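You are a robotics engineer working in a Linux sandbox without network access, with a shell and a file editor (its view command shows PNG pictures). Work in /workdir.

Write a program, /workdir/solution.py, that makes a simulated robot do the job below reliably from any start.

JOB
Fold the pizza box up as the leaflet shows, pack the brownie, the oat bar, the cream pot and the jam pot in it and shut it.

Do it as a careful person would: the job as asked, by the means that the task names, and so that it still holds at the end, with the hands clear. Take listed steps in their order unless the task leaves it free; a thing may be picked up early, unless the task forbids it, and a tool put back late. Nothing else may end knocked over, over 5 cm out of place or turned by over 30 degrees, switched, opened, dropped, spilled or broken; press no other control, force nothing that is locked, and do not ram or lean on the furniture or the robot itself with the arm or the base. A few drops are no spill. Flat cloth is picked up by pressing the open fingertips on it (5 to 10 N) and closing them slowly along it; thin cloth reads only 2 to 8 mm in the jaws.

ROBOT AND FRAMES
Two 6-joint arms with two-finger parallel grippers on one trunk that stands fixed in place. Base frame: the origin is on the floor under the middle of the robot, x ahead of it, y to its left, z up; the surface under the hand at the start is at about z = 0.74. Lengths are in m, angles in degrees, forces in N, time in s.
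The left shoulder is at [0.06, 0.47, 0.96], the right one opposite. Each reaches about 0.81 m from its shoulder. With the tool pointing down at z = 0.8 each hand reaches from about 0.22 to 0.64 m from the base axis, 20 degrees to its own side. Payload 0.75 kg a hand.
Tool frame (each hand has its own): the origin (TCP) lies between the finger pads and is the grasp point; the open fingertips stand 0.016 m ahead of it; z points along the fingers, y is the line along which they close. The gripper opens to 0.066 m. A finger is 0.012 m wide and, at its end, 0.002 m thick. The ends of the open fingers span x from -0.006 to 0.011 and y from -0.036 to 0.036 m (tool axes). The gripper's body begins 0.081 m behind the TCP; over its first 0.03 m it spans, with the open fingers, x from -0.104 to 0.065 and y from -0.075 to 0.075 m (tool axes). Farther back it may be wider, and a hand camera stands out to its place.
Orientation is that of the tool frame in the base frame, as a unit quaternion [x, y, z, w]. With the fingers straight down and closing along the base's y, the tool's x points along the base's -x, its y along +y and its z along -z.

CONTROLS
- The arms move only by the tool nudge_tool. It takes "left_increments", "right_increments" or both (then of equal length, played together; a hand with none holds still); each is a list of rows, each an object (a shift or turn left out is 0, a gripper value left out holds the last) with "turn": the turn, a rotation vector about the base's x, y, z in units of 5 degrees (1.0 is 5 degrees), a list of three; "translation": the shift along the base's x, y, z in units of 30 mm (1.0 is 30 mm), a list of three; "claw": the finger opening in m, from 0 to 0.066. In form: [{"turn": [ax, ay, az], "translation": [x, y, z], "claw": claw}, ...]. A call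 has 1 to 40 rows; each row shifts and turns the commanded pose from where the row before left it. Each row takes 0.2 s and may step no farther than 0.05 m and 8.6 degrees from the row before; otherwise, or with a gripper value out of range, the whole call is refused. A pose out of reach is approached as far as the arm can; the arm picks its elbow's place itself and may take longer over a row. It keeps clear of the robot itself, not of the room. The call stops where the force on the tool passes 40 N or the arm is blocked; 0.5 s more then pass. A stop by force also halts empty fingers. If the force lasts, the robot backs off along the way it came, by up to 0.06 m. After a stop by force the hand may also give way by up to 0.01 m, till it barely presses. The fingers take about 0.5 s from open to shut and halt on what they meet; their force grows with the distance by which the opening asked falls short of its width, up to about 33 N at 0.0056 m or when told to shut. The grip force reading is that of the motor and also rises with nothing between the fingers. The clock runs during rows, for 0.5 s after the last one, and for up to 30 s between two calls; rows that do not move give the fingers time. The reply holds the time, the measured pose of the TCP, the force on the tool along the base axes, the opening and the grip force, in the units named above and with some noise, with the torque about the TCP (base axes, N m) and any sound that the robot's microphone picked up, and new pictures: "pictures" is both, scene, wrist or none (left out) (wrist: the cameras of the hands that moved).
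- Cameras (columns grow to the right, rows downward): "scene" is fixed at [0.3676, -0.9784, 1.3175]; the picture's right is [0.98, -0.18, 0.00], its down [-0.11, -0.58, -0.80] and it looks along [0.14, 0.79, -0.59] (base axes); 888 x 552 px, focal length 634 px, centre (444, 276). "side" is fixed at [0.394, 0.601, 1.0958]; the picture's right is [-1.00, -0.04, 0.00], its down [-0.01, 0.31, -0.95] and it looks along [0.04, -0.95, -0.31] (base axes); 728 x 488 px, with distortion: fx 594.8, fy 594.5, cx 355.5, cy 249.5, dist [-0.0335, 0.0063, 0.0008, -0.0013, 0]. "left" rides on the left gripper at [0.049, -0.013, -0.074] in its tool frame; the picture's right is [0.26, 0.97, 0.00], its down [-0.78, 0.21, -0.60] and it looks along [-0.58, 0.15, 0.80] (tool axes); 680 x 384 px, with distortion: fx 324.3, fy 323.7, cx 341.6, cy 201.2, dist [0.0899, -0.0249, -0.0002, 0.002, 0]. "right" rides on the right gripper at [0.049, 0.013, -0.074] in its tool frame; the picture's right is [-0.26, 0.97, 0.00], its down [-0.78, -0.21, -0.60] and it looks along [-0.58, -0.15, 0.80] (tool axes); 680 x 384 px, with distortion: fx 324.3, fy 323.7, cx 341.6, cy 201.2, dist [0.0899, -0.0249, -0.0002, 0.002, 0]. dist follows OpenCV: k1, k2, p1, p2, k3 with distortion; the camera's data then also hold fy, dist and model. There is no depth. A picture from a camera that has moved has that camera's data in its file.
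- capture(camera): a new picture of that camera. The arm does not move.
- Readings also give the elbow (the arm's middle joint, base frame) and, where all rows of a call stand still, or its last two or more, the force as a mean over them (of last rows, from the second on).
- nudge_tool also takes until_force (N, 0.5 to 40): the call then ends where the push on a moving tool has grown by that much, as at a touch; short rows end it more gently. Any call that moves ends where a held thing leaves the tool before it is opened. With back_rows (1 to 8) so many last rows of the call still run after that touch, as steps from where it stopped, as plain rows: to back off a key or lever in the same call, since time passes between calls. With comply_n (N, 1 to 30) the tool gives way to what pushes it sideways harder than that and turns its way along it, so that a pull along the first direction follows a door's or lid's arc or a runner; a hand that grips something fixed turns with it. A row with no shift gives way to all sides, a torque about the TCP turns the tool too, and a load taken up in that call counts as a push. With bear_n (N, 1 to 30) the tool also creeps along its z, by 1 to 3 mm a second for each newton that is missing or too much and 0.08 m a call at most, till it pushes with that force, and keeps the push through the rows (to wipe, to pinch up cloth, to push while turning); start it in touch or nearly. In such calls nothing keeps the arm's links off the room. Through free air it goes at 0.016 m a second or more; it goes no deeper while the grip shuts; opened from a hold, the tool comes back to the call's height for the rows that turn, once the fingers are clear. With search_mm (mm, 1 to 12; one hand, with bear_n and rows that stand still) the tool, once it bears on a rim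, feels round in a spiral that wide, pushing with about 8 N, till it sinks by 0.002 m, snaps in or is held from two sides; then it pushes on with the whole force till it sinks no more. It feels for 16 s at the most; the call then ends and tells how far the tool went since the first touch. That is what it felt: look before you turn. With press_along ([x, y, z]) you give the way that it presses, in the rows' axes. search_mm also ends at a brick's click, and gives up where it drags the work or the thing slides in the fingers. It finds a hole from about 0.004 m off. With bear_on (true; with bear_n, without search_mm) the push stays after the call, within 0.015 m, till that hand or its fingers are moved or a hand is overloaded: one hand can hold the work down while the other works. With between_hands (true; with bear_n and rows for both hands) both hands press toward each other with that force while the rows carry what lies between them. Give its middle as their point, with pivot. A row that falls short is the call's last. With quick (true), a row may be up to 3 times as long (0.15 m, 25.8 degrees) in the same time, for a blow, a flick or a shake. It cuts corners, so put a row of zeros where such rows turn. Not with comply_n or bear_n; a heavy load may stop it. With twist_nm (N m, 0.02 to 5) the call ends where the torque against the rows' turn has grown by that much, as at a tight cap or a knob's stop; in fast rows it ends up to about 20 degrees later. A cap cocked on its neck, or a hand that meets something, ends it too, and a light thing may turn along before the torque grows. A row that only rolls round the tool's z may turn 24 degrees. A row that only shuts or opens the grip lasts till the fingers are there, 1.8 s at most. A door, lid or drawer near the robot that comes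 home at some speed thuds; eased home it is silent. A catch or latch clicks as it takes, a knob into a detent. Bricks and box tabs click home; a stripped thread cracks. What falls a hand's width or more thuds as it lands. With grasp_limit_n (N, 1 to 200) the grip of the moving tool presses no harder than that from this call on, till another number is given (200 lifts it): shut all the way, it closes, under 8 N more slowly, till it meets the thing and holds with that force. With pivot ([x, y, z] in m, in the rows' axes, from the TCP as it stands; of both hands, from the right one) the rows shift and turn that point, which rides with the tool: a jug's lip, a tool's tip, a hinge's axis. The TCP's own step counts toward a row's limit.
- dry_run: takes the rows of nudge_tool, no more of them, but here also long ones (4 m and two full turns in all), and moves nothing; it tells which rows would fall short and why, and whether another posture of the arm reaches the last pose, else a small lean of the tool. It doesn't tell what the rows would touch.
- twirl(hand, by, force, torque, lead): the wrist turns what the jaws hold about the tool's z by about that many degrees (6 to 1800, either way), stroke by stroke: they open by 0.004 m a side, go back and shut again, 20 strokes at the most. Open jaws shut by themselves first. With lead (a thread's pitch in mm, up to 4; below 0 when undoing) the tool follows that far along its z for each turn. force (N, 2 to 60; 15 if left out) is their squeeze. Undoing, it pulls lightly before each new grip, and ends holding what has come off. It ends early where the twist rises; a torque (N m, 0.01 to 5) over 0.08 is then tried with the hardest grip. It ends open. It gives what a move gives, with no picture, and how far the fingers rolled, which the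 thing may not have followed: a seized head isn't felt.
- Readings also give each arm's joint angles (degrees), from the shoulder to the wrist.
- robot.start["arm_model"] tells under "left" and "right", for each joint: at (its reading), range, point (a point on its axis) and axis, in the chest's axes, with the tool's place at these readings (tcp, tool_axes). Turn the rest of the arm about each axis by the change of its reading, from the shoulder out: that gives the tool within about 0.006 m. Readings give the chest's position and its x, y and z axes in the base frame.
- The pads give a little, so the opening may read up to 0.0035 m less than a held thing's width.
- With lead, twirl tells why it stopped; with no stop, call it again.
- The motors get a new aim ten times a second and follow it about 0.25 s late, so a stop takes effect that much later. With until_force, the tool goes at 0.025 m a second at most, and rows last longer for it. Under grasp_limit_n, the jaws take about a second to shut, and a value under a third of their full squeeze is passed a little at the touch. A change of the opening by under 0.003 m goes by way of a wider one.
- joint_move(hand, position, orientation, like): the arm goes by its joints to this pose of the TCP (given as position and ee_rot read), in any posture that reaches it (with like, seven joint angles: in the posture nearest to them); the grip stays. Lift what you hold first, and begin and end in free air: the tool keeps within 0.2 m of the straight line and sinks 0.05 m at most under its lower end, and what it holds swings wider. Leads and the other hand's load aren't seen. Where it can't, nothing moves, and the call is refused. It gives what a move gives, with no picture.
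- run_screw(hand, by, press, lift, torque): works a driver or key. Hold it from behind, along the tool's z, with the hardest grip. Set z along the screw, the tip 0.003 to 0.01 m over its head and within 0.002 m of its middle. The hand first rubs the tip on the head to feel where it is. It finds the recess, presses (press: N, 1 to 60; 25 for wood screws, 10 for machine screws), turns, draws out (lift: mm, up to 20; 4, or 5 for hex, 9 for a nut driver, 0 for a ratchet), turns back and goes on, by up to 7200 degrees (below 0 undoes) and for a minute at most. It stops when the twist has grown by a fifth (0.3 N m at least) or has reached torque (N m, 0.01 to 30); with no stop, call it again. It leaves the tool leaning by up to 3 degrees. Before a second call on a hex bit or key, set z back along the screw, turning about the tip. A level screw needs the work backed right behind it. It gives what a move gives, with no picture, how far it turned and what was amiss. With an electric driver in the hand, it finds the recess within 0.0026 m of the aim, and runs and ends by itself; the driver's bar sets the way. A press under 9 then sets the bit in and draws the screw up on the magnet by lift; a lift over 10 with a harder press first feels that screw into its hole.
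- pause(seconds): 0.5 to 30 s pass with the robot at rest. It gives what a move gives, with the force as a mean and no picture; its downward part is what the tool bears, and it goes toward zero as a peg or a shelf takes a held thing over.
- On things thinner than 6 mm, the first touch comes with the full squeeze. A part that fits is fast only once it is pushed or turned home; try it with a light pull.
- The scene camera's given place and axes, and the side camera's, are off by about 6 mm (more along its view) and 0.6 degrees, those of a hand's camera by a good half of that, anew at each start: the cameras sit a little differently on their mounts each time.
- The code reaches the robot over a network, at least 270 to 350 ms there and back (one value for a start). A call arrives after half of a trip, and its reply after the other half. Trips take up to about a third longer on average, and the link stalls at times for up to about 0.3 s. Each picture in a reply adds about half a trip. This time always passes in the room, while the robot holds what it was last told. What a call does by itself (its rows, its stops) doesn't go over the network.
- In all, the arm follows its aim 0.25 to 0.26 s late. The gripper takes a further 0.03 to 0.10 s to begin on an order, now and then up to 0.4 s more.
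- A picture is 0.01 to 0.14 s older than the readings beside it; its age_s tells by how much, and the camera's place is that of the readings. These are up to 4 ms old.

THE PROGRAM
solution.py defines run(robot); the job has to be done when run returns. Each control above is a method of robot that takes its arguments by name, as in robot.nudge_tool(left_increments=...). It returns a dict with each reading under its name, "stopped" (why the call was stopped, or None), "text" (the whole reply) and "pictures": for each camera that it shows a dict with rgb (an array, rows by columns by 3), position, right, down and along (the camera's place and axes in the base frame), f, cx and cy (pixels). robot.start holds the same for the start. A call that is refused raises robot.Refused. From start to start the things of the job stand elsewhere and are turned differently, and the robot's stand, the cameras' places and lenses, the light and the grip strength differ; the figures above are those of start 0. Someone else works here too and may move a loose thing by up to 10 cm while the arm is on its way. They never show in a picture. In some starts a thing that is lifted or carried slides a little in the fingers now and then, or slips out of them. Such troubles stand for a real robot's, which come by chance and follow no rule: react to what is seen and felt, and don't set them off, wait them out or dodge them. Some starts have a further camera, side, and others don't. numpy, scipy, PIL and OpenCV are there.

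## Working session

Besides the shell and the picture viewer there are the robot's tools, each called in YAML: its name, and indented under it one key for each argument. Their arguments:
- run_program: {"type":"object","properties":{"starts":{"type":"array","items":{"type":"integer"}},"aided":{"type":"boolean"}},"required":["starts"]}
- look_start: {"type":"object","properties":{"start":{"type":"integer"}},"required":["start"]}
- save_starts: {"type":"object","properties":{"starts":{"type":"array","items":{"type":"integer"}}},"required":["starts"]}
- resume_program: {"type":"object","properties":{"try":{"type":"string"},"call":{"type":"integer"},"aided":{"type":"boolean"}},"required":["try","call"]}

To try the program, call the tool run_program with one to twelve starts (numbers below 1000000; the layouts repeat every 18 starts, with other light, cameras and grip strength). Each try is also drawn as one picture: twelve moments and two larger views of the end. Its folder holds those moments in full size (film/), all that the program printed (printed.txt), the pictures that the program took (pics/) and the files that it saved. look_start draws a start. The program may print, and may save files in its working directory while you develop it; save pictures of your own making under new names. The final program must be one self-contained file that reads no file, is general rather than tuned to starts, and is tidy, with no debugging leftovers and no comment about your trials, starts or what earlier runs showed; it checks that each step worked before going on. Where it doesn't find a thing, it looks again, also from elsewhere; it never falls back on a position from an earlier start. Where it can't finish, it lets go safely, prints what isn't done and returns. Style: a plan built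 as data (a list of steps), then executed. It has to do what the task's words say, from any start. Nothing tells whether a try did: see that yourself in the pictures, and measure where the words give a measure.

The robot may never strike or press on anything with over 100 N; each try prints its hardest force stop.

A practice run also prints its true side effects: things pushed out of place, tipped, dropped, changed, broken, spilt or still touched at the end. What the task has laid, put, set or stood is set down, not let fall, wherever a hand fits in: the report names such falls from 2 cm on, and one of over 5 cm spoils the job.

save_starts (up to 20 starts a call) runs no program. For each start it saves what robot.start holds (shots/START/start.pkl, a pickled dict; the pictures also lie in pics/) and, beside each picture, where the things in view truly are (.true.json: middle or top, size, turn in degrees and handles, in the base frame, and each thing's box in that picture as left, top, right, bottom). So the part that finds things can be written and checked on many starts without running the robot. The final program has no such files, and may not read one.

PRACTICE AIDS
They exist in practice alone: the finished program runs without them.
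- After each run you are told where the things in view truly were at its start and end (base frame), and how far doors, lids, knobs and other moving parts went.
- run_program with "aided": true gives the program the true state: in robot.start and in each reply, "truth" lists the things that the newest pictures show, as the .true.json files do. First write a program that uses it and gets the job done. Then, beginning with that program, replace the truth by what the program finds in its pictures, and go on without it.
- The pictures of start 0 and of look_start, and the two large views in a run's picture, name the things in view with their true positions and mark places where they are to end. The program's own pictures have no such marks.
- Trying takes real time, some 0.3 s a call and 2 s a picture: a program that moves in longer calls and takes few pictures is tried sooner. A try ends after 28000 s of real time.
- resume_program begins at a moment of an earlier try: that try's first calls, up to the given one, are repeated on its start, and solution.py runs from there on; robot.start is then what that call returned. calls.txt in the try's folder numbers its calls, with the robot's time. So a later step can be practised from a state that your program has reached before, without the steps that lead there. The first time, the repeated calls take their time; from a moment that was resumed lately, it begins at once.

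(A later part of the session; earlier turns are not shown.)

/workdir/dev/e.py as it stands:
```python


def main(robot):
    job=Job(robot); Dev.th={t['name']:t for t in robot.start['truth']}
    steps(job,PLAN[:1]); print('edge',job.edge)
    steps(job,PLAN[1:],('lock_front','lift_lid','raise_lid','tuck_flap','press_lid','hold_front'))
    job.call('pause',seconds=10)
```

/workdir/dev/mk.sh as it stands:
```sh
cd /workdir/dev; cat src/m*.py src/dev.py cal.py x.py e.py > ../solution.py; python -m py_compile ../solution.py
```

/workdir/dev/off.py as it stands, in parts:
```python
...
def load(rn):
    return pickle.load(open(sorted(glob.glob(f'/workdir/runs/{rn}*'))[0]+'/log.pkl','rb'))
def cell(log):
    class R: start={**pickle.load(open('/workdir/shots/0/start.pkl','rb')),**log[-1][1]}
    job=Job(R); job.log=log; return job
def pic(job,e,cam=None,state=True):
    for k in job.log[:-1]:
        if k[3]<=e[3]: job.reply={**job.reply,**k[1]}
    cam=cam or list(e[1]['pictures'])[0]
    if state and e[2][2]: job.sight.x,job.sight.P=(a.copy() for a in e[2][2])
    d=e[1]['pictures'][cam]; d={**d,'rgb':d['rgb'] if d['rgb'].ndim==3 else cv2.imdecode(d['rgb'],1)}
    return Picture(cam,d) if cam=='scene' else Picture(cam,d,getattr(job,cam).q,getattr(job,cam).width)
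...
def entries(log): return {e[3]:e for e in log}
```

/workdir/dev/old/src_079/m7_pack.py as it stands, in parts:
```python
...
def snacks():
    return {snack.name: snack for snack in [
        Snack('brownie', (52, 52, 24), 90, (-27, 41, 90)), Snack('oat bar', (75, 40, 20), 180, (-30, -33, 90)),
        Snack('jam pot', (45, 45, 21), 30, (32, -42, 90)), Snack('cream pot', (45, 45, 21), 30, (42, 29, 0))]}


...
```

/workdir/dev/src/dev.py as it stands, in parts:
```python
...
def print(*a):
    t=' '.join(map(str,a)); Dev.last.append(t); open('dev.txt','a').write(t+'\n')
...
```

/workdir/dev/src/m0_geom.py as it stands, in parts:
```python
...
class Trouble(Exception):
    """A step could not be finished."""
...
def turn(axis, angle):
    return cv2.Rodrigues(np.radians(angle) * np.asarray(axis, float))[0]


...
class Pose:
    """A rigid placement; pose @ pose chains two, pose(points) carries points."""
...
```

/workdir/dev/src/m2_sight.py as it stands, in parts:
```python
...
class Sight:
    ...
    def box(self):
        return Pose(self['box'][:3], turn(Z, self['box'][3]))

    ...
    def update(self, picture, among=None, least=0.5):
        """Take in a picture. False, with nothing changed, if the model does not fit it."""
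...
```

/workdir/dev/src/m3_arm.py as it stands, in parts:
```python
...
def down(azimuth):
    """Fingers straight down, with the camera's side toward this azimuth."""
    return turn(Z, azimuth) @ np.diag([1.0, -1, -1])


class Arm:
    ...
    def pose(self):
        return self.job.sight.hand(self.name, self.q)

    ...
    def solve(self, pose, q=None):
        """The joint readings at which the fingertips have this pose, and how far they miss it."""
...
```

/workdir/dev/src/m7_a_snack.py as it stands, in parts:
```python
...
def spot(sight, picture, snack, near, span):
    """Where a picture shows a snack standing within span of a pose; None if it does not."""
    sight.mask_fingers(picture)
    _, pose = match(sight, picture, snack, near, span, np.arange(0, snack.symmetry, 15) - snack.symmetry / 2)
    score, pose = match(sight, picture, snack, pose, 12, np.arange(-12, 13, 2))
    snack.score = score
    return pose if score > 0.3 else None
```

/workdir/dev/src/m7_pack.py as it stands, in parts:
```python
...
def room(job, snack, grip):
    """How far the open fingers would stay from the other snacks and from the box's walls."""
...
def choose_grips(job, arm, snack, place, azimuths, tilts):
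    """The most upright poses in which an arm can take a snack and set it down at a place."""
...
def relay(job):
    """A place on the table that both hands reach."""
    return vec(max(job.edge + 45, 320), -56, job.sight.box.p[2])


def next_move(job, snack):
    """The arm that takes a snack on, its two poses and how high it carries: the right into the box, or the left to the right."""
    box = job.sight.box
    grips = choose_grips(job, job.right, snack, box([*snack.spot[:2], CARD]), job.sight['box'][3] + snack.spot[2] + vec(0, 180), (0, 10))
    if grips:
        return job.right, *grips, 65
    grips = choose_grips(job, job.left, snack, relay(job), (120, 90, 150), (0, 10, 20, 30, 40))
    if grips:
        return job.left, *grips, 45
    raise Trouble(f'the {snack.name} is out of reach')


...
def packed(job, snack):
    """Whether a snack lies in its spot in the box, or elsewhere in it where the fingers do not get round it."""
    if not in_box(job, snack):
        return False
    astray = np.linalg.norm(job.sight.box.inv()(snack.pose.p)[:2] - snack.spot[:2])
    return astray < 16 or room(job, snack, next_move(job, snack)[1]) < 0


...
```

```bash
cd /workdir/dev; python - <<'EOF'
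f='src/m7_pack.py'; s=open(f).read()
a=s.index("    grips = choose_grips(job, job.left, snack, relay"); b=s.index("    raise Trouble(f'the {snack.name} is out of reach')")
s=s[:a]+"""    for tilt in (0, 10, 20, 30, 40, 50):
        for arm, azimuths in ((job.left, (120, 90, 150)), (job.right, (240, 270, 210))):
            grips = choose_grips(job, arm, snack, relay(job), azimuths, [tilt])
            if grips:
                return arm, *grips, 45
"""+s[b:]
s=s.replace("the right into the box, or the left to the right.","the right into the box, or either to the relay.")
open(f,'w').write(s)
EOF
cat > dry.py <<'EOF'
from off import *
import json
log=load('077'); E=entries(log); job=cell(log); p=pic(job,E[738]); S=job.sight; job.edge=260
for st in range(18):
    T={}
    for f in glob.glob(f'/workdir/shots/{st}/pics/*.true.json'):
        d=json.load(open(f)); d=d if isinstance(d,list) else d.get('things',d.get('truth'))
        T.update({t['name']:t for t in d})
    for n,s in job.snacks.items(): s.pose=Pose([*(1000*np.array(T[n]['centre'][:2])),745],turn(Z,T[n]['yaw'])) if n in T else None
    out=str(st)
    for n,s in job.snacks.items():
        if not s.pose: continue
        try: arm,t,l,c=next_move(job,s); out+=f" | {n[:3]} {s.pose.p[:2].round()} {arm.name[0]}{c} t{np.degrees(np.arccos(-t.R[2,2])):.0f} r{room(job,s,t):.0f}"
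        except Trouble: out+=f" | {n[:3]} {s.pose.p[:2].round()} {T[n]['yaw']} FAIL"
    print(out)
for n,s in job.snacks.items(): s.pose=None
for n,s in job.snacks.items():
    for az in (120,90,150,240,270,210):
        s.pose=Pose(relay(job),turn(Z,az)); arm,t,l,c=next_move(job,s); print(n[:3],az,arm.name[0],c,'%.0f %.0f'%(np.degrees(np.arccos(-t.R[2,2])),room(job,s,t)),end='; ')
    s.pose=S.box@Pose([*s.spot[:2],3],turn(Z,s.spot[2])); print(packed(job,s),room(job,s,l))
s=job.snacks['jam pot']; print(spot(S,p,s,Pose(relay(job)),100).p)
print(job.left.solve(Pose([370,520,980],down(180))))
EOF
python dry.py
```

```text
0 | bro [557.  90.] l45 t20 r30 | oat [535.   0.] l45 t30 r23 | jam [431.  25.] r65 t10 r33 | cre [449. 113.] l45 t10 r32
1 | bro [588.  92.] l45 t20 r31 | oat [512.  37.] l45 t20 r24 | jam [449. 123.] l45 t10 r25 | cre [520. 179.] l45 t10 r30
2 | bro [452.  82.] l45 t10 r46 | oat [380. 141.] l45 t10 r24 | jam [447. 224.] l45 t10 r27 | cre [519. 170.] l45 t10 r42
3 | bro [643. 189.] l45 t20 r30 | oat [564. 140.] l45 t10 r24 | jam [507. 231.] l45 t10 r32 | cre [582. 281.] l45 t10 r30
4 | bro [510. 228.] l45 t10 r30 | oat [497. 136.] l45 t10 r24 | jam [391. 151.] l45 t10 r30 | cre [401. 241.] l45 t10 r33
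5 | bro [442. 250.] l45 t10 r45 | oat [535. 247.] l45 t10 r25 | jam [533. 140.] l45 t10 r30 | cre [443. 140.] l45 t10 r47
6 | bro [453. 117.] l45 t10 r45 | oat [546. 110.] l45 t20 r25 | jam [537.   3.] l45 t30 r29 | cre [448.   7.] r65 t10 r31
7 | bro [403. 198.] l45 t10 r31 | oat [411. 291.] l45 t10 r25 | jam [517. 282.] l45 t10 r32 | cre [513. 192.] l45 t10 r29
8 | bro [508.  75.] l45 t10 r31 | oat [415.  67.] l45 t10 r24 | jam [405. 173.] l45 t10 r33 | cre [495. 184.] l45 t10 r45
9 | bro [372. 185.] l45 t10 r44 | oat [465. 173.] l45 t10 r25 | jam [451.  67.] l45 t10 r30 | cre [362.  76.] l45 t10 r31
10 | bro [470. 213.] l45 t10 r45 | oat [554. 174.] l45 t10 r24 | jam [510.  77.] l45 t10 r30 | cre [427. 112.] l45 t10 r47
11 | bro [475.  68.] l45 t10 r45 | oat [384.  88.] l45 t10 r24 | jam [406. 192.] l45 t10 r32 | cre [495. 176.] l45 t10 r44
12 | bro [318. 185.] l45 t10 r30 | oat [349. 272.] l45 t10 r24 | jam [450. 237.] l45 t10 r25 | cre [423. 151.] l45 t10 r30
13 | bro [351. 262.] l45 t10 r32 | oat [390. 347.] l45 t10 r25 | jam [487. 301.] l45 t10 r24 | cre [452. 219.] l45 t10 r24
14 | bro [461. 231.] l45 t10 r45 | oat [489. 142.] l45 t10 r24 | jam [387. 110.] l45 t10 r35 | cre [357. 195.] l45 t10 r47
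15 | bro [532. 143.] l45 t10 r30 | oat [516.  52.] l45 t20 r23 | jam [410.  69.] l45 t10 r30 | cre [423. 159.] l45 t10 r33
16 | bro [514. 201.] l45 t10 r45 | oat [424. 225.] l45 t10 r24 | jam [452. 329.] l45 t10 r28 | cre [539. 308.] l45 t10 r41
17 | bro [454. 102.] l45 t10 r31 | oat [472. 193.] l45 t10 r24 | jam [577. 173.] l45 t10 r31 | cre [563.  85.] l45 t20 r27
bro 120 r 65 0 26; bro 90 r 65 0 70; bro 150 r 65 0 44; bro 240 r 65 0 44; bro 270 r 65 0 70; bro 210 r 65 0 26; True 10.000000000000057
oat 120 r 65 0 50; oat 90 r 65 0 70; oat 150 r 65 0 29; oat 240 r 65 0 44; oat 270 r 65 0 70; oat 210 r 65 0 26; True 13.0
jam 120 r 65 0 44; jam 90 r 65 0 44; jam 150 r 65 0 44; jam 240 r 65 0 44; jam 270 r 65 0 44; jam 210 r 65 0 44; True 4.999999999999943
cre 120 r 65 0 44; cre 90 r 65 0 44; cre 150 r 65 0 44; cre 240 r 65 0 44; cre 270 r 65 0 44; cre 210 r 65 0 44; True 11.499999999999972
[380.  -62.  740.9]
(array([ -7.6,  -5.9, 109.7,  -3.6,  77.9,  -6.9]), np.float64(0.00038684720850847086))
```

```bash
cd /workdir/dev; sh mk.sh
```

```text
(no output)
```

run_program:
  starts: [0,2,5,7,8,10,11,12,13,15,16,17]
  aided: true

```text
start 0: the program ran to its end; ended at 1705 s after 850 calls; force stops 0; side effects: none; picture: runs/080_start0/film.png
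truly, at the start (base frame, m): pizza box middle [0.462, -0.25, 0.741], turned 169.0 degrees; brownie middle [0.557, 0.09, 0.757], turned -98.0 degrees; pizza box inside top [0.462, -0.252, 0.743], turned 169.0 degrees; oat bar middle [0.535, 0.0, 0.755], turned -15.0 degrees; cream pot middle [0.449, 0.113, 0.755], turned -102.0 degrees; jam pot middle [0.431, 0.025, 0.755], turned -102.0 degrees; pizza box right side middle [0.356, -0.23, 0.741], turned to 0.0 degrees (shut 90.0, open 0.0); pizza box right front ear middle [0.378, -0.116, 0.741], turned to -0.0 degrees (shut 90.0, open 0.0); pizza box front wall middle [0.484, -0.139, 0.741], turned to -0.0 degrees (shut 90.0, open 0.0); pizza box wall top middle [0.488, -0.114, 0.741], turned to 0.0 degrees (shut 90.0, open 0.0); pizza box right back ear middle [0.335, -0.34, 0.741], turned to 0.0 degrees (shut 90.0, open 0.0); pizza box back wall middle [0.441, -0.361, 0.741], turned to -0.0 degrees (shut 90.0, open 0.0); pizza box inner wall middle [0.493, -0.09, 0.741], turned to 0.0 degrees (shut 90.0, open 0.0); snack tray middle [0.494, 0.057, 0.742], turned -102.0 degrees; pizza box left side middle [0.569, -0.27, 0.741], turned to 0.0 degrees (shut 90.0, open 0.0); pizza box left front ear middle [0.59, -0.157, 0.741], turned to -0.0 degrees (shut 90.0, open 0.0)
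truly, at the end (base frame, m): pizza box middle [0.409, -0.202, 0.741], turned -174.0 degrees; brownie middle [0.441, -0.242, 0.755], turned -84.0 degrees; pizza box inside top [0.409, -0.203, 0.743], turned -174.0 degrees; oat bar middle [0.437, -0.163, 0.753], turned -84.0 degrees; cream pot middle [0.371, -0.237, 0.753], turned 174.0 degrees; jam pot middle [0.376, -0.162, 0.753], turned -66.0 degrees; blue tea towel middle [0.45, 0.394, 0.767], its own corners [[0.509, 0.474, 0.75], [0.459, 0.427, 0.745], [0.368, 0.312, 0.746], [0.485, 0.405, 0.773]], 19% lying open; pizza box right back ear middle [0.358, -0.297, 0.763], turned to 89.3 degrees (shut 90.0, open 0.0); pizza box back wall middle [0.42, -0.294, 0.763], turned to 87.1 degrees (shut 90.0, open 0.0); pizza box left back ear middle [0.481, -0.283, 0.763], turned to 89.4 degrees (shut 90.0, open 0.0); pizza box right lid wing middle [0.33, -0.215, 0.767], turned to 97.4 degrees (shut 90.0, open 0.0); pizza box lid middle [0.41, -0.209, 0.783], turned to 93.7 degrees (shut 90.0, open 0.0); pizza box right side middle [0.323, -0.212, 0.763], turned to 89.9 degrees (shut 90.0, open 0.0); green napkin middle [0.585, 0.416, 0.76], its own corners [[0.601, 0.476, 0.745], [0.628, 0.393, 0.745], [0.565, 0.309, 0.751], [0.487, 0.45, 0.768]], 31% lying open; laundry tray middle [0.585, 0.42, 0.762], turned -90.0 degrees; pizza box left lid wing middle [0.491, -0.197, 0.766], turned to 90.9 degrees (shut 90.0, open 0.0)
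truly, parts that move: pizza box right side turns from 90 (shut) to 0 (open) degrees: 0 at the start, 0 to 146.6 on the way, 89.9 at the end; pizza box right front ear turns from 90 (shut) to 0 (open) degrees: -0 at the start, -27.9 to 143.3 on the way, 89.5 at the end; pizza box front wall turns from 90 (shut) to 0 (open) degrees: -0 at the start, -0.2 to 96.6 on the way, 89.4 at the end; pizza box wall top turns from 90 (shut) to 0 (open) degrees: 0 at the start, 0 to 112.5 on the way, 94.9 at the end; pizza box right back ear turns from 90 (shut) to 0 (open) degrees: 0 at the start, -27.9 to 144.2 on the way, 89.3 at the end; pizza box back wall turns from 90 (shut) to 0 (open) degrees: -0 at the start, -0.8 to 88.6 on the way, 87.1 at the end; pizza box inner wall turns from 90 (shut) to 0 (open) degrees: 0 at the start, -0.1 to 108.2 on the way, 84.1 at the end; pizza box left side turns from 90 (shut) to 0 (open) degrees: 0 at the start, 0 to 144.7 on the way, 90.1 at the end
MARK 848 press t=1694
END BW=87 FW=89 IW=84 LBE=89 LFE=90 LW=91 LS=90 lid=94 LF=86 RBE=89 RFE=90 RW=97 RS=90 WT=95 box=[ 409. -202.  741.] -174.0 tilt=0

start 2: the program ran to its end; ended at 1266 s after 618 calls; force stops 0; side effects: snack box inner is still touched; picture: runs/080_start2/film.png
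truly, at the start (base frame, m): pizza box middle [0.492, -0.311, 0.741], turned 145.0 degrees; brownie middle [0.452, 0.082, 0.757], turned 147.0 degrees; pizza box inside top [0.491, -0.313, 0.743], turned 145.0 degrees; oat bar middle [0.38, 0.141, 0.755], turned -130.0 degrees; cream pot middle [0.519, 0.17, 0.755], turned 143.0 degrees; jam pot middle [0.447, 0.224, 0.755], turned 143.0 degrees; pizza box right side middle [0.403, -0.249, 0.741], turned to 0.0 degrees (shut 90.0, open 0.0); pizza box right front ear middle [0.47, -0.155, 0.741], turned to -0.0 degrees (shut 90.0, open 0.0); pizza box right back ear middle [0.339, -0.342, 0.741], turned to 0.0 degrees (shut 90.0, open 0.0); pizza box front wall middle [0.557, -0.219, 0.741], turned to -0.0 degrees (shut 90.0, open 0.0); snack tray middle [0.45, 0.153, 0.742], turned 143.0 degrees; pizza box wall top middle [0.571, -0.198, 0.741], turned to -0.0 degrees (shut 90.0, open 0.0); pizza box back wall middle [0.427, -0.404, 0.741], turned to -0.0 degrees (shut 90.0, open 0.0); pizza box inner wall middle [0.585, -0.178, 0.741], turned to 0.0 degrees (shut 90.0, open 0.0); pizza box right lid wing middle [0.282, -0.438, 0.741], turned to 0.0 degrees (shut 90.0, open 0.0); pizza box left side middle [0.58, -0.374, 0.741], turned to 0.0 degrees (shut 90.0, open 0.0)
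truly, at the end (base frame, m): pizza box middle [0.409, -0.202, 0.741], turned -173.0 degrees; brownie middle [0.452, 0.082, 0.757], turned 147.0 degrees; pizza box inside top [0.409, -0.204, 0.743], turned -173.0 degrees; oat bar middle [0.38, 0.141, 0.755], turned -130.0 degrees; cream pot middle [0.519, 0.17, 0.755], turned 143.0 degrees; jam pot middle [0.447, 0.224, 0.755], turned 143.0 degrees; pizza box inner wall middle [0.395, -0.096, 0.78], turned to 108.2 degrees (shut 90.0, open 0.0); pizza box wall top middle [0.393, -0.077, 0.772], turned to 18.9 degrees (shut 90.0, open 0.0); pizza box front wall middle [0.395, -0.095, 0.755], turned to 39.9 degrees (shut 90.0, open 0.0); pizza box right front ear middle [0.339, -0.121, 0.762], turned to 88.8 degrees (shut 90.0, open 0.0); pizza box left front ear middle [0.456, -0.107, 0.762], turned to 88.1 degrees (shut 90.0, open 0.0); pizza box right side middle [0.323, -0.213, 0.763], turned to 91.7 degrees (shut 90.0, open 0.0); pizza box left side middle [0.494, -0.192, 0.763], turned to 91.8 degrees (shut 90.0, open 0.0); pizza box right back ear middle [0.359, -0.299, 0.762], turned to 86.6 degrees (shut 90.0, open 0.0); pizza box left back ear middle [0.481, -0.283, 0.762], turned to 87.3 degrees (shut 90.0, open 0.0); pizza box back wall middle [0.422, -0.313, 0.749], turned to 21.0 degrees (shut 90.0, open 0.0)
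truly, parts that move: pizza box right side turns from 90 (shut) to 0 (open) degrees: 0 at the start, 0 to 145 on the way, 91.7 at the end; pizza box right front ear turns from 90 (shut) to 0 (open) degrees: -0 at the start, -25.3 to 138.8 on the way, 88.8 at the end; pizza box right back ear turns from 90 (shut) to 0 (open) degrees: 0 at the start, -25.3 to 146 on the way, 86.6 at the end; pizza box front wall turns from 90 (shut) to 0 (open) degrees: -0 at the start, -0.2 to 94.3 on the way, 39.9 at the end; pizza box wall top turns from 90 (shut) to 0 (open) degrees: -0 at the start, -0 to 26.3 on the way, 18.9 at the end; pizza box back wall turns from 90 (shut) to 0 (open) degrees: -0 at the start, -1.1 to 21 on the way, 21 at the end; pizza box inner wall turns from 90 (shut) to 0 (open) degrees: 0 at the start, -0.2 to 108.2 on the way, 108.2 at the end; pizza box right lid wing turns from 90 (shut) to 0 (open) degrees: 0 at the start, 0 to 159 on the way, 94.6 at the end
TROUBLE 617 lift_ the box cannot be made out
END BW=21 FW=40 IW=108 LBE=87 LFE=88 LW=90 LS=92 lid=-1 LF=72 RBE=87 RFE=89 RW=95 RS=92 WT=19 box=[ 409. -202.  741.] -173.0 tilt=0

start 5: the program ran to its end; ended at 1460 s after 699 calls; force stops 0; side effects: snack box inner is still touched; picture: runs/080_start5/film.png
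truly, at the start (base frame, m): pizza box middle [0.423, -0.178, 0.741], turned 151.0 degrees; brownie middle [0.442, 0.25, 0.757], turned 4.0 degrees; pizza box inside top [0.422, -0.179, 0.743], turned 151.0 degrees; oat bar middle [0.535, 0.247, 0.755], turned 87.0 degrees; cream pot middle [0.443, 0.14, 0.755], turned 0.0 degrees; jam pot middle [0.533, 0.14, 0.755], turned 0.0 degrees; snack tray middle [0.487, 0.195, 0.742], turned 0.0 degrees; pizza box right side middle [0.328, -0.125, 0.741], turned to 0.0 degrees (shut 90.0, open 0.0); pizza box right front ear middle [0.385, -0.024, 0.741], turned to 0.0 degrees (shut 90.0, open 0.0); pizza box right back ear middle [0.273, -0.223, 0.741], turned to 0.0 degrees (shut 90.0, open 0.0); blue tea towel middle [0.4, 0.544, 0.767], its own corners [[0.459, 0.624, 0.75], [0.409, 0.577, 0.745], [0.318, 0.462, 0.746], [0.435, 0.555, 0.773]], 19% lying open; pizza box inner wall middle [0.502, -0.036, 0.741], turned to 0.0 degrees (shut 90.0, open 0.0); pizza box front wall middle [0.478, -0.079, 0.741], turned to -0.0 degrees (shut 90.0, open 0.0); pizza box back wall middle [0.367, -0.277, 0.741], turned to -0.0 degrees (shut 90.0, open 0.0); pizza box wall top middle [0.49, -0.057, 0.741], turned to -0.0 degrees (shut 90.0, open 0.0); green napkin middle [0.535, 0.566, 0.76], its own corners [[0.551, 0.626, 0.745], [0.578, 0.543, 0.745], [0.515, 0.459, 0.751], [0.437, 0.6, 0.768]], 31% lying open
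truly, at the end (base frame, m): pizza box middle [0.4, -0.205, 0.741], turned -173.0 degrees; brownie middle [0.442, 0.25, 0.757], turned 4.0 degrees; pizza box inside top [0.4, -0.207, 0.743], turned -173.0 degrees; oat bar middle [0.535, 0.247, 0.755], turned 87.0 degrees; cream pot middle [0.443, 0.14, 0.755], turned 0.0 degrees; jam pot middle [0.533, 0.14, 0.755], turned 0.0 degrees; pizza box inner wall middle [0.388, -0.11, 0.783], turned to 60.0 degrees (shut 90.0, open 0.0); pizza box wall top middle [0.385, -0.088, 0.778], turned to 63.4 degrees (shut 90.0, open 0.0); pizza box front wall middle [0.387, -0.1, 0.758], turned to 50.2 degrees (shut 90.0, open 0.0); pizza box right front ear middle [0.331, -0.127, 0.762], turned to 95.5 degrees (shut 90.0, open 0.0); pizza box left front ear middle [0.448, -0.113, 0.762], turned to 95.7 degrees (shut 90.0, open 0.0); pizza box right side middle [0.315, -0.216, 0.763], turned to 91.4 degrees (shut 90.0, open 0.0); pizza box left side middle [0.485, -0.194, 0.763], turned to 91.4 degrees (shut 90.0, open 0.0); pizza box right back ear middle [0.35, -0.301, 0.762], turned to 87.5 degrees (shut 90.0, open 0.0); pizza box left back ear middle [0.472, -0.286, 0.762], turned to 85.9 degrees (shut 90.0, open 0.0); pizza box back wall middle [0.414, -0.316, 0.75], turned to 22.6 degrees (shut 90.0, open 0.0)
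truly, parts that move: pizza box right side turns from 90 (shut) to 0 (open) degrees: 0 at the start, 0 to 144.5 on the way, 91.4 at the end; pizza box right front ear turns from 90 (shut) to 0 (open) degrees: 0 at the start, -24 to 133.7 on the way, 95.5 at the end; pizza box right back ear turns from 90 (shut) to 0 (open) degrees: 0 at the start, -23.9 to 147.6 on the way, 87.5 at the end; pizza box inner wall turns from 90 (shut) to 0 (open) degrees: 0 at the start, -1.2 to 99.5 on the way, 60 at the end; pizza box front wall turns from 90 (shut) to 0 (open) degrees: -0 at the start, -0.3 to 95.4 on the way, 50.2 at the end; pizza box back wall turns from 90 (shut) to 0 (open) degrees: -0 at the start, -1.5 to 22.6 on the way, 22.6 at the end; pizza box wall top turns from 90 (shut) to 0 (open) degrees: -0 at the start, -0.1 to 110.8 on the way, 63.4 at the end; pizza box lid turns from 90 (shut) to 0 (open) degrees: -0 at the start, -0.8 to 9 on the way, -0.8 at the end
TROUBLE 698 lift_ the box cannot be made out
END BW=23 FW=50 IW=60 LBE=86 LFE=96 LW=91 LS=91 lid=-1 LF=72 RBE=88 RFE=96 RW=95 RS=91 WT=63 box=[ 400. -205.  741.] -173.0 tilt=0

start 7: the program ran to its end; ended at 81 s after 43 calls; force stops 1, the hardest at 40 N; side effects: snack box is still touched; snack box right side is still touched; picture: runs/080_start7/film.png
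truly, at the start (base frame, m): pizza box middle [0.506, -0.222, 0.741], turned 178.0 degrees; brownie middle [0.403, 0.198, 0.757], turned 91.0 degrees; pizza box inside top [0.506, -0.223, 0.743], turned 178.0 degrees; oat bar middle [0.411, 0.291, 0.755], turned 174.0 degrees; cream pot middle [0.513, 0.192, 0.755], turned 87.0 degrees; jam pot middle [0.517, 0.282, 0.755], turned 87.0 degrees; pizza box right front ear middle [0.403, -0.102, 0.741], turned to -0.0 degrees (shut 90.0, open 0.0); pizza box right side middle [0.398, -0.217, 0.741], turned to 0.0 degrees (shut 90.0, open 0.0); snack tray middle [0.46, 0.24, 0.742], turned 87.0 degrees; pizza box wall top middle [0.512, -0.084, 0.741], turned to -0.0 degrees (shut 90.0, open 0.0); pizza box front wall middle [0.511, -0.108, 0.741], turned to -0.0 degrees (shut 90.0, open 0.0); pizza box inner wall middle [0.513, -0.059, 0.741], turned to 0.0 degrees (shut 90.0, open 0.0); pizza box right back ear middle [0.394, -0.33, 0.741], turned to 0.0 degrees (shut 90.0, open 0.0); pizza box left front ear middle [0.619, -0.111, 0.741], turned to -0.0 degrees (shut 90.0, open 0.0); blue tea towel middle [0.4, 0.544, 0.767], its own corners [[0.459, 0.624, 0.75], [0.409, 0.577, 0.745], [0.318, 0.462, 0.746], [0.435, 0.555, 0.773]], 19% lying open; pizza box back wall middle [0.501, -0.335, 0.741], turned to -0.0 degrees (shut 90.0, open 0.0)
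truly, at the end (base frame, m): pizza box middle [0.508, -0.221, 0.741], turned 177.0 degrees; brownie middle [0.403, 0.198, 0.757], turned 91.0 degrees; pizza box inside top [0.508, -0.223, 0.743], turned 177.0 degrees; oat bar middle [0.411, 0.291, 0.755], turned 174.0 degrees; cream pot middle [0.513, 0.192, 0.755], turned 87.0 degrees; jam pot middle [0.517, 0.282, 0.755], turned 87.0 degrees; pizza box right side middle [0.424, -0.217, 0.763], turned to 96.3 degrees (shut 90.0, open 0.0); pizza box right front ear middle [0.429, -0.102, 0.763], turned to 0.0 degrees (shut 90.0, open 0.0); pizza box right back ear middle [0.419, -0.33, 0.763], turned to 0.1 degrees (shut 90.0, open 0.0); pizza box front wall middle [0.513, -0.108, 0.742], turned to 0.3 degrees (shut 90.0, open 0.0); pizza box back wall middle [0.503, -0.334, 0.741], turned to 0.1 degrees (shut 90.0, open 0.0); pizza box wall top middle [0.515, -0.083, 0.742], turned to -0.0 degrees (shut 90.0, open 0.0); pizza box inner wall middle [0.516, -0.058, 0.742], turned to -0.0 degrees (shut 90.0, open 0.0); pizza box left side middle [0.617, -0.226, 0.742], turned to 0.2 degrees (shut 90.0, open 0.0); pizza box left front ear middle [0.621, -0.11, 0.742], turned to 0.2 degrees (shut 90.0, open 0.0); pizza box left back ear middle [0.611, -0.338, 0.742], turned to 0.2 degrees (shut 90.0, open 0.0)
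truly, parts that move: pizza box right front ear turns from 90 (shut) to 0 (open) degrees: -0 at the start, -0 to -0 on the way, 0 at the end; pizza box right side turns from 90 (shut) to 0 (open) degrees: 0 at the start, 0 to 96.3 on the way, 96.3 at the end; pizza box wall top turns from 90 (shut) to 0 (open) degrees: -0 at the start, -0 to -0 on the way, -0 at the end; pizza box front wall turns from 90 (shut) to 0 (open) degrees: -0 at the start, -0 to 0.3 on the way, 0.3 at the end; pizza box inner wall turns from 90 (shut) to 0 (open) degrees: 0 at the start, 0 to 0 on the way, -0 at the end; pizza box right back ear turns from 90 (shut) to 0 (open) degrees: 0 at the start, 0 to 0.1 on the way, 0.1 at the end; pizza box left front ear turns from 90 (shut) to 0 (open) degrees: -0 at the start, -0 to 0.2 on the way, 0.2 at the end; pizza box back wall turns from 90 (shut) to 0 (open) degrees: -0 at the start, -0 to 0.2 on the way, 0.1 at the end
TROUBLE 42 fold RS the right hand cannot reach [ 449. -219.  749.]
END RS=96 box=[ 508. -221.  741.] 177.0 tilt=0

start 8: the program ran to its end; ended at 1263 s after 612 calls; force stops 2, the hardest at 43 N; side effects: snack box inner is still touched; picture: runs/080_start8/film.png
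truly, at the start (base frame, m): pizza box middle [0.384, -0.217, 0.741], turned -175.0 degrees; brownie middle [0.508, 0.075, 0.757], turned -169.0 degrees; pizza box inside top [0.384, -0.219, 0.743], turned -175.0 degrees; oat bar middle [0.415, 0.067, 0.755], turned -86.0 degrees; cream pot middle [0.495, 0.184, 0.755], turned -173.0 degrees; jam pot middle [0.405, 0.173, 0.755], turned -173.0 degrees; pizza box right front ear middle [0.267, -0.111, 0.741], turned to -0.0 degrees (shut 90.0, open 0.0); pizza box front wall middle [0.374, -0.104, 0.741], turned to -0.0 degrees (shut 90.0, open 0.0); pizza box right side middle [0.276, -0.226, 0.741], turned to 0.0 degrees (shut 90.0, open 0.0); pizza box wall top middle [0.372, -0.08, 0.741], turned to 0.0 degrees (shut 90.0, open 0.0); pizza box inner wall middle [0.37, -0.055, 0.741], turned to 0.0 degrees (shut 90.0, open 0.0); pizza box left front ear middle [0.482, -0.093, 0.741], turned to -0.0 degrees (shut 90.0, open 0.0); pizza box left side middle [0.491, -0.208, 0.741], turned to 0.0 degrees (shut 90.0, open 0.0); pizza box right back ear middle [0.285, -0.338, 0.741], turned to 0.0 degrees (shut 90.0, open 0.0); pizza box back wall middle [0.393, -0.33, 0.741], turned to -0.0 degrees (shut 90.0, open 0.0); pizza box left back ear middle [0.5, -0.321, 0.741], turned to 0.0 degrees (shut 90.0, open 0.0)
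truly, at the end (base frame, m): pizza box middle [0.396, -0.201, 0.741], turned -173.0 degrees; brownie middle [0.508, 0.075, 0.757], turned -169.0 degrees; pizza box inside top [0.397, -0.203, 0.743], turned -173.0 degrees; oat bar middle [0.415, 0.067, 0.755], turned -86.0 degrees; cream pot middle [0.495, 0.184, 0.755], turned -173.0 degrees; jam pot middle [0.405, 0.173, 0.755], turned -173.0 degrees; pizza box inner wall middle [0.383, -0.095, 0.777], turned to 49.4 degrees (shut 90.0, open 0.0); pizza box wall top middle [0.381, -0.075, 0.767], turned to 79.2 degrees (shut 90.0, open 0.0); pizza box front wall middle [0.383, -0.091, 0.753], turned to 30.7 degrees (shut 90.0, open 0.0); pizza box right front ear middle [0.327, -0.125, 0.763], turned to 98.6 degrees (shut 90.0, open 0.0); pizza box left front ear middle [0.444, -0.109, 0.762], turned to 97.2 degrees (shut 90.0, open 0.0); pizza box right side middle [0.311, -0.212, 0.763], turned to 90.5 degrees (shut 90.0, open 0.0); pizza box left side middle [0.482, -0.19, 0.763], turned to 91.4 degrees (shut 90.0, open 0.0); pizza box right back ear middle [0.346, -0.298, 0.763], turned to 86.5 degrees (shut 90.0, open 0.0); pizza box left back ear middle [0.469, -0.282, 0.762], turned to 86.7 degrees (shut 90.0, open 0.0); pizza box back wall middle [0.411, -0.313, 0.741], turned to -0.0 degrees (shut 90.0, open 0.0)
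truly, parts that move: pizza box right front ear turns from 90 (shut) to 0 (open) degrees: -0 at the start, -27.1 to 135.8 on the way, 98.6 at the end; pizza box front wall turns from 90 (shut) to 0 (open) degrees: -0 at the start, -0.2 to 93.3 on the way, 30.7 at the end; pizza box right side turns from 90 (shut) to 0 (open) degrees: 0 at the start, 0 to 145.8 on the way, 90.5 at the end; pizza box wall top turns from 90 (shut) to 0 (open) degrees: 0 at the start, 0 to 115 on the way, 79.2 at the end; pizza box inner wall turns from 90 (shut) to 0 (open) degrees: 0 at the start, -1.2 to 68 on the way, 49.4 at the end; pizza box left front ear turns from 90 (shut) to 0 (open) degrees: -0 at the start, -20.5 to 137.1 on the way, 97.2 at the end; pizza box left side turns from 90 (shut) to 0 (open) degrees: 0 at the start, 0 to 143.4 on the way, 91.4 at the end; pizza box right back ear turns from 90 (shut) to 0 (open) degrees: 0 at the start, -27.1 to 147.5 on the way, 86.5 at the end
TROUBLE 611 lift_ the box cannot be made out
END FW=31 IW=49 LBE=87 LFE=97 LW=98 LS=91 LF=76 RBE=86 RFE=98 RW=97 RS=90 WT=79 box=[ 396. -201.  741.] -173.0 tilt=0

start 10: the program ran to its end; ended at 1726 s after 839 calls; force stops 1, the hardest at 40 N; side effects: none; picture: runs/080_start10/film.png
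truly, at the start (base frame, m): pizza box middle [0.468, -0.289, 0.741], turned -161.0 degrees; brownie middle [0.47, 0.213, 0.757], turned -19.0 degrees; pizza box inside top [0.469, -0.29, 0.743], turned -161.0 degrees; oat bar middle [0.554, 0.174, 0.755], turned 64.0 degrees; cream pot middle [0.427, 0.112, 0.755], turned -23.0 degrees; jam pot middle [0.51, 0.077, 0.755], turned -23.0 degrees; snack tray middle [0.49, 0.145, 0.742], turned -23.0 degrees; pizza box right front ear middle [0.328, -0.215, 0.741], turned to -0.0 degrees (shut 90.0, open 0.0); pizza box inner wall middle [0.415, -0.135, 0.741], turned to 0.0 degrees (shut 90.0, open 0.0); pizza box wall top middle [0.423, -0.158, 0.741], turned to 0.0 degrees (shut 90.0, open 0.0); pizza box front wall middle [0.431, -0.182, 0.741], turned to -0.0 degrees (shut 90.0, open 0.0); pizza box right side middle [0.366, -0.324, 0.741], turned to 0.0 degrees (shut 90.0, open 0.0); blue tea towel middle [0.45, 0.394, 0.767], its own corners [[0.509, 0.474, 0.75], [0.459, 0.427, 0.745], [0.368, 0.312, 0.746], [0.485, 0.405, 0.773]], 19% lying open; pizza box left front ear middle [0.532, -0.144, 0.741], turned to -0.0 degrees (shut 90.0, open 0.0); pizza box left side middle [0.57, -0.253, 0.741], turned to 0.0 degrees (shut 90.0, open 0.0); pizza box right back ear middle [0.403, -0.431, 0.741], turned to 0.0 degrees (shut 90.0, open 0.0)
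truly, at the end (base frame, m): pizza box middle [0.404, -0.204, 0.741], turned -173.0 degrees; brownie middle [0.435, -0.233, 0.755], turned 6.0 degrees; pizza box inside top [0.404, -0.205, 0.743], turned -173.0 degrees; oat bar middle [0.43, -0.164, 0.753], turned 97.0 degrees; cream pot middle [0.365, -0.237, 0.753], turned -77.0 degrees; jam pot middle [0.367, -0.167, 0.753], turned -15.0 degrees; pizza box lid middle [0.404, -0.211, 0.783], turned to 94.0 degrees (shut 90.0, open 0.0); pizza box wall top middle [0.393, -0.116, 0.784], turned to 94.9 degrees (shut 90.0, open 0.0); pizza box right lid wing middle [0.325, -0.217, 0.766], turned to 96.3 degrees (shut 90.0, open 0.0); pizza box right side middle [0.318, -0.214, 0.763], turned to 89.8 degrees (shut 90.0, open 0.0); pizza box right front ear middle [0.334, -0.123, 0.763], turned to 89.5 degrees (shut 90.0, open 0.0); pizza box lid flap middle [0.394, -0.124, 0.764], turned to 85.6 degrees (shut 90.0, open 0.0); pizza box inner wall middle [0.394, -0.119, 0.763], turned to 84.1 degrees (shut 90.0, open 0.0); pizza box front wall middle [0.393, -0.112, 0.763], turned to 89.4 degrees (shut 90.0, open 0.0); pizza box right back ear middle [0.352, -0.299, 0.763], turned to 89.3 degrees (shut 90.0, open 0.0); pizza box back wall middle [0.414, -0.296, 0.763], turned to 87.2 degrees (shut 90.0, open 0.0)
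truly, parts that move: pizza box right front ear turns from 90 (shut) to 0 (open) degrees: -0 at the start, -27.9 to 132.8 on the way, 89.5 at the end; pizza box inner wall turns from 90 (shut) to 0 (open) degrees: 0 at the start, -1.1 to 103.4 on the way, 84.1 at the end; pizza box wall top turns from 90 (shut) to 0 (open) degrees: 0 at the start, -0.1 to 110.8 on the way, 94.9 at the end; pizza box front wall turns from 90 (shut) to 0 (open) degrees: -0 at the start, -0.2 to 92.3 on the way, 89.4 at the end; pizza box right side turns from 90 (shut) to 0 (open) degrees: 0 at the start, 0 to 146.2 on the way, 89.8 at the end; pizza box left front ear turns from 90 (shut) to 0 (open) degrees: -0 at the start, -24.2 to 129.9 on the way, 89.5 at the end; pizza box left side turns from 90 (shut) to 0 (open) degrees: 0 at the start, 0 to 144.7 on the way, 89.8 at the end; pizza box right back ear turns from 90 (shut) to 0 (open) degrees: 0 at the start, -27.9 to 147.4 on the way, 89.3 at the end
TROUBLE 838 press the lid does not stay shut
END BW=87 FW=89 IW=84 LBE=89 LFE=90 LW=90 LS=90 lid=94 LF=86 RBE=89 RFE=90 RW=96 RS=90 WT=95 box=[ 404. -204.  741.] -173.0 tilt=0

start 11: the program ran to its end; ended at 1783 s after 889 calls; force stops 1, the hardest at 40 N; side effects: none; picture: runs/080_start11/film.png
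truly, at the start (base frame, m): pizza box middle [0.438, -0.229, 0.741], turned 147.0 degrees; brownie middle [0.475, 0.068, 0.757], turned 174.0 degrees; pizza box inside top [0.437, -0.231, 0.743], turned 147.0 degrees; oat bar middle [0.384, 0.088, 0.755], turned -103.0 degrees; cream pot middle [0.495, 0.176, 0.755], turned 170.0 degrees; jam pot middle [0.406, 0.192, 0.755], turned 170.0 degrees; pizza box right side middle [0.347, -0.171, 0.741], turned to 0.0 degrees (shut 90.0, open 0.0); pizza box right front ear middle [0.41, -0.074, 0.741], turned to 0.0 degrees (shut 90.0, open 0.0); pizza box right back ear middle [0.286, -0.265, 0.741], turned to 0.0 degrees (shut 90.0, open 0.0); pizza box front wall middle [0.499, -0.134, 0.741], turned to -0.0 degrees (shut 90.0, open 0.0); pizza box back wall middle [0.377, -0.324, 0.741], turned to -0.0 degrees (shut 90.0, open 0.0); snack tray middle [0.44, 0.13, 0.742], turned 170.0 degrees; pizza box wall top middle [0.513, -0.113, 0.741], turned to -0.0 degrees (shut 90.0, open 0.0); pizza box inner wall middle [0.526, -0.092, 0.741], turned to 0.0 degrees (shut 90.0, open 0.0); pizza box left side middle [0.529, -0.288, 0.741], turned to 0.0 degrees (shut 90.0, open 0.0); pizza box left front ear middle [0.591, -0.19, 0.741], turned to -0.0 degrees (shut 90.0, open 0.0)
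truly, at the end (base frame, m): pizza box middle [0.403, -0.201, 0.741], turned -173.0 degrees; brownie middle [0.435, -0.241, 0.755], turned -173.0 degrees; pizza box inside top [0.403, -0.202, 0.743], turned -173.0 degrees; oat bar middle [0.43, -0.166, 0.753], turned -83.0 degrees; cream pot middle [0.364, -0.237, 0.753], turned 86.0 degrees; jam pot middle [0.367, -0.167, 0.753], turned 176.0 degrees; pizza box lid middle [0.404, -0.208, 0.781], turned to 94.9 degrees (shut 90.0, open 0.0); pizza box wall top middle [0.392, -0.113, 0.784], turned to 94.9 degrees (shut 90.0, open 0.0); pizza box right lid wing middle [0.324, -0.216, 0.765], turned to 95.1 degrees (shut 90.0, open 0.0); pizza box right side middle [0.317, -0.212, 0.763], turned to 89.8 degrees (shut 90.0, open 0.0); pizza box right front ear middle [0.333, -0.12, 0.763], turned to 89.5 degrees (shut 90.0, open 0.0); pizza box inner wall middle [0.392, -0.117, 0.763], turned to 84.1 degrees (shut 90.0, open 0.0); pizza box lid flap middle [0.393, -0.121, 0.761], turned to 84.6 degrees (shut 90.0, open 0.0); pizza box front wall middle [0.391, -0.109, 0.763], turned to 89.4 degrees (shut 90.0, open 0.0); pizza box right back ear middle [0.353, -0.296, 0.763], turned to 89.3 degrees (shut 90.0, open 0.0); blue tea towel middle [0.4, 0.445, 0.767], its own corners [[0.459, 0.524, 0.75], [0.409, 0.477, 0.745], [0.318, 0.362, 0.746], [0.435, 0.455, 0.773]], 19% lying open
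truly, parts that move: pizza box right side turns from 90 (shut) to 0 (open) degrees: 0 at the start, 0 to 143.6 on the way, 89.8 at the end; pizza box right front ear turns from 90 (shut) to 0 (open) degrees: 0 at the start, -21.1 to 137.8 on the way, 89.5 at the end; pizza box right back ear turns from 90 (shut) to 0 (open) degrees: 0 at the start, -21.1 to 147.5 on the way, 89.3 at the end; pizza box front wall turns from 90 (shut) to 0 (open) degrees: -0 at the start, -0.2 to 95.2 on the way, 89.4 at the end; pizza box back wall turns from 90 (shut) to 0 (open) degrees: -0 at the start, -0.8 to 88.1 on the way, 87.2 at the end; pizza box wall top turns from 90 (shut) to 0 (open) degrees: -0 at the start, -0 to 116.4 on the way, 94.9 at the end; pizza box inner wall turns from 90 (shut) to 0 (open) degrees: 0 at the start, -1.1 to 108.2 on the way, 84.1 at the end; pizza box left side turns from 90 (shut) to 0 (open) degrees: 0 at the start, 0 to 145.9 on the way, 89.8 at the end
TROUBLE 888 press the lid does not stay shut
END BW=87 FW=89 IW=84 LBE=89 LFE=90 LW=91 LS=90 lid=95 LF=85 RBE=89 RFE=90 RW=95 RS=90 WT=95 box=[ 403. -201.  741.] -173.0 tilt=0

start 12: the program ran to its end; ended at 1358 s after 647 calls; force stops 3, the hardest at 44 N; side effects: none; picture: runs/080_start12/film.png
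truly, at the start (base frame, m): pizza box middle [0.476, -0.22, 0.741], turned -179.0 degrees; brownie middle [0.318, 0.185, 0.757], turned 76.0 degrees; pizza box inside top [0.476, -0.221, 0.743], turned -179.0 degrees; oat bar middle [0.349, 0.272, 0.755], turned 159.0 degrees; cream pot middle [0.423, 0.151, 0.755], turned 72.0 degrees; jam pot middle [0.45, 0.237, 0.755], turned 72.0 degrees; snack tray middle [0.384, 0.211, 0.742], turned 72.0 degrees; pizza box right front ear middle [0.366, -0.106, 0.741], turned to -0.0 degrees (shut 90.0, open 0.0); blue tea towel middle [0.35, 0.444, 0.767], its own corners [[0.409, 0.524, 0.75], [0.359, 0.477, 0.745], [0.268, 0.362, 0.746], [0.385, 0.455, 0.773]], 19% lying open; green napkin middle [0.485, 0.466, 0.76], its own corners [[0.501, 0.526, 0.745], [0.528, 0.443, 0.745], [0.465, 0.359, 0.751], [0.387, 0.5, 0.768]], 31% lying open; pizza box right side middle [0.368, -0.221, 0.741], turned to 0.0 degrees (shut 90.0, open 0.0); pizza box inner wall middle [0.474, -0.057, 0.741], turned to 0.0 degrees (shut 90.0, open 0.0); pizza box wall top middle [0.474, -0.081, 0.741], turned to -0.0 degrees (shut 90.0, open 0.0); laundry tray middle [0.485, 0.47, 0.762], turned -90.0 degrees; pizza box front wall middle [0.474, -0.106, 0.741], turned to -0.0 degrees (shut 90.0, open 0.0); yellow bar cloth middle [0.619, 0.452, 0.762], its own corners [[0.657, 0.558, 0.767], [0.632, 0.429, 0.745], [0.612, 0.33, 0.786], [0.533, 0.493, 0.77]], 33% lying open
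truly, at the end (base frame, m): pizza box middle [0.406, -0.204, 0.741], turned -174.0 degrees; brownie middle [0.318, 0.185, 0.757], turned 76.0 degrees; pizza box inside top [0.406, -0.206, 0.743], turned -174.0 degrees; oat bar middle [0.349, 0.272, 0.755], turned 159.0 degrees; cream pot middle [0.423, 0.151, 0.755], turned 72.0 degrees; jam pot middle [0.45, 0.237, 0.755], turned 72.0 degrees; pizza box lid flap middle [0.429, -0.413, 0.927], turned to 70.3 degrees (shut 90.0, open 0.0); pizza box right lid wing middle [0.342, -0.372, 0.854], turned to 90.3 degrees (shut 90.0, open 0.0); pizza box lid middle [0.425, -0.375, 0.842], turned to 13.7 degrees (shut 90.0, open 0.0); pizza box left lid wing middle [0.505, -0.354, 0.854], turned to 89.9 degrees (shut 90.0, open 0.0); snack tray middle [0.384, 0.211, 0.742], turned 72.0 degrees; pizza box right back ear middle [0.354, -0.3, 0.763], turned to 86.4 degrees (shut 90.0, open 0.0); pizza box back wall middle [0.418, -0.311, 0.756], turned to 42.2 degrees (shut 90.0, open 0.0); pizza box left back ear middle [0.478, -0.287, 0.763], turned to 85.4 degrees (shut 90.0, open 0.0); pizza box right side middle [0.32, -0.214, 0.763], turned to 89.5 degrees (shut 90.0, open 0.0); green napkin middle [0.485, 0.466, 0.76], its own corners [[0.501, 0.526, 0.745], [0.528, 0.443, 0.745], [0.465, 0.359, 0.751], [0.387, 0.5, 0.768]], 31% lying open
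truly, parts that move: pizza box right front ear turns from 90 (shut) to 0 (open) degrees: -0 at the start, -26.2 to 139.4 on the way, 89.5 at the end; pizza box right side turns from 90 (shut) to 0 (open) degrees: 0 at the start, 0 to 145.4 on the way, 89.5 at the end; pizza box inner wall turns from 90 (shut) to 0 (open) degrees: 0 at the start, -0.4 to 108.5 on the way, 85.9 at the end; pizza box wall top turns from 90 (shut) to 0 (open) degrees: -0 at the start, -0.1 to 114.3 on the way, 93.1 at the end; pizza box front wall turns from 90 (shut) to 0 (open) degrees: -0 at the start, -0.2 to 95 on the way, 89.3 at the end; pizza box right lid wing turns from 90 (shut) to 0 (open) degrees: 0 at the start, 0 to 154.6 on the way, 90.3 at the end; pizza box right back ear turns from 90 (shut) to 0 (open) degrees: 0 at the start, -26.1 to 146.2 on the way, 86.4 at the end; pizza box lid turns from 90 (shut) to 0 (open) degrees: 0 at the start, -0.9 to 32.4 on the way, 13.7 at the end
TROUBLE 646 pack brownie the brownie is not to be seen
END BW=42 FW=89 IW=86 LBE=85 LFE=90 LW=90 LS=90 lid=14 LF=70 RBE=86 RFE=90 RW=90 RS=90 WT=93 box=[ 406. -204.  741.] -174.0 tilt=0

start 13: the program ran to its end; ended at 1315 s after 612 calls; force stops 1, the hardest at 40 N; side effects: none; picture: runs/080_start13/film.png
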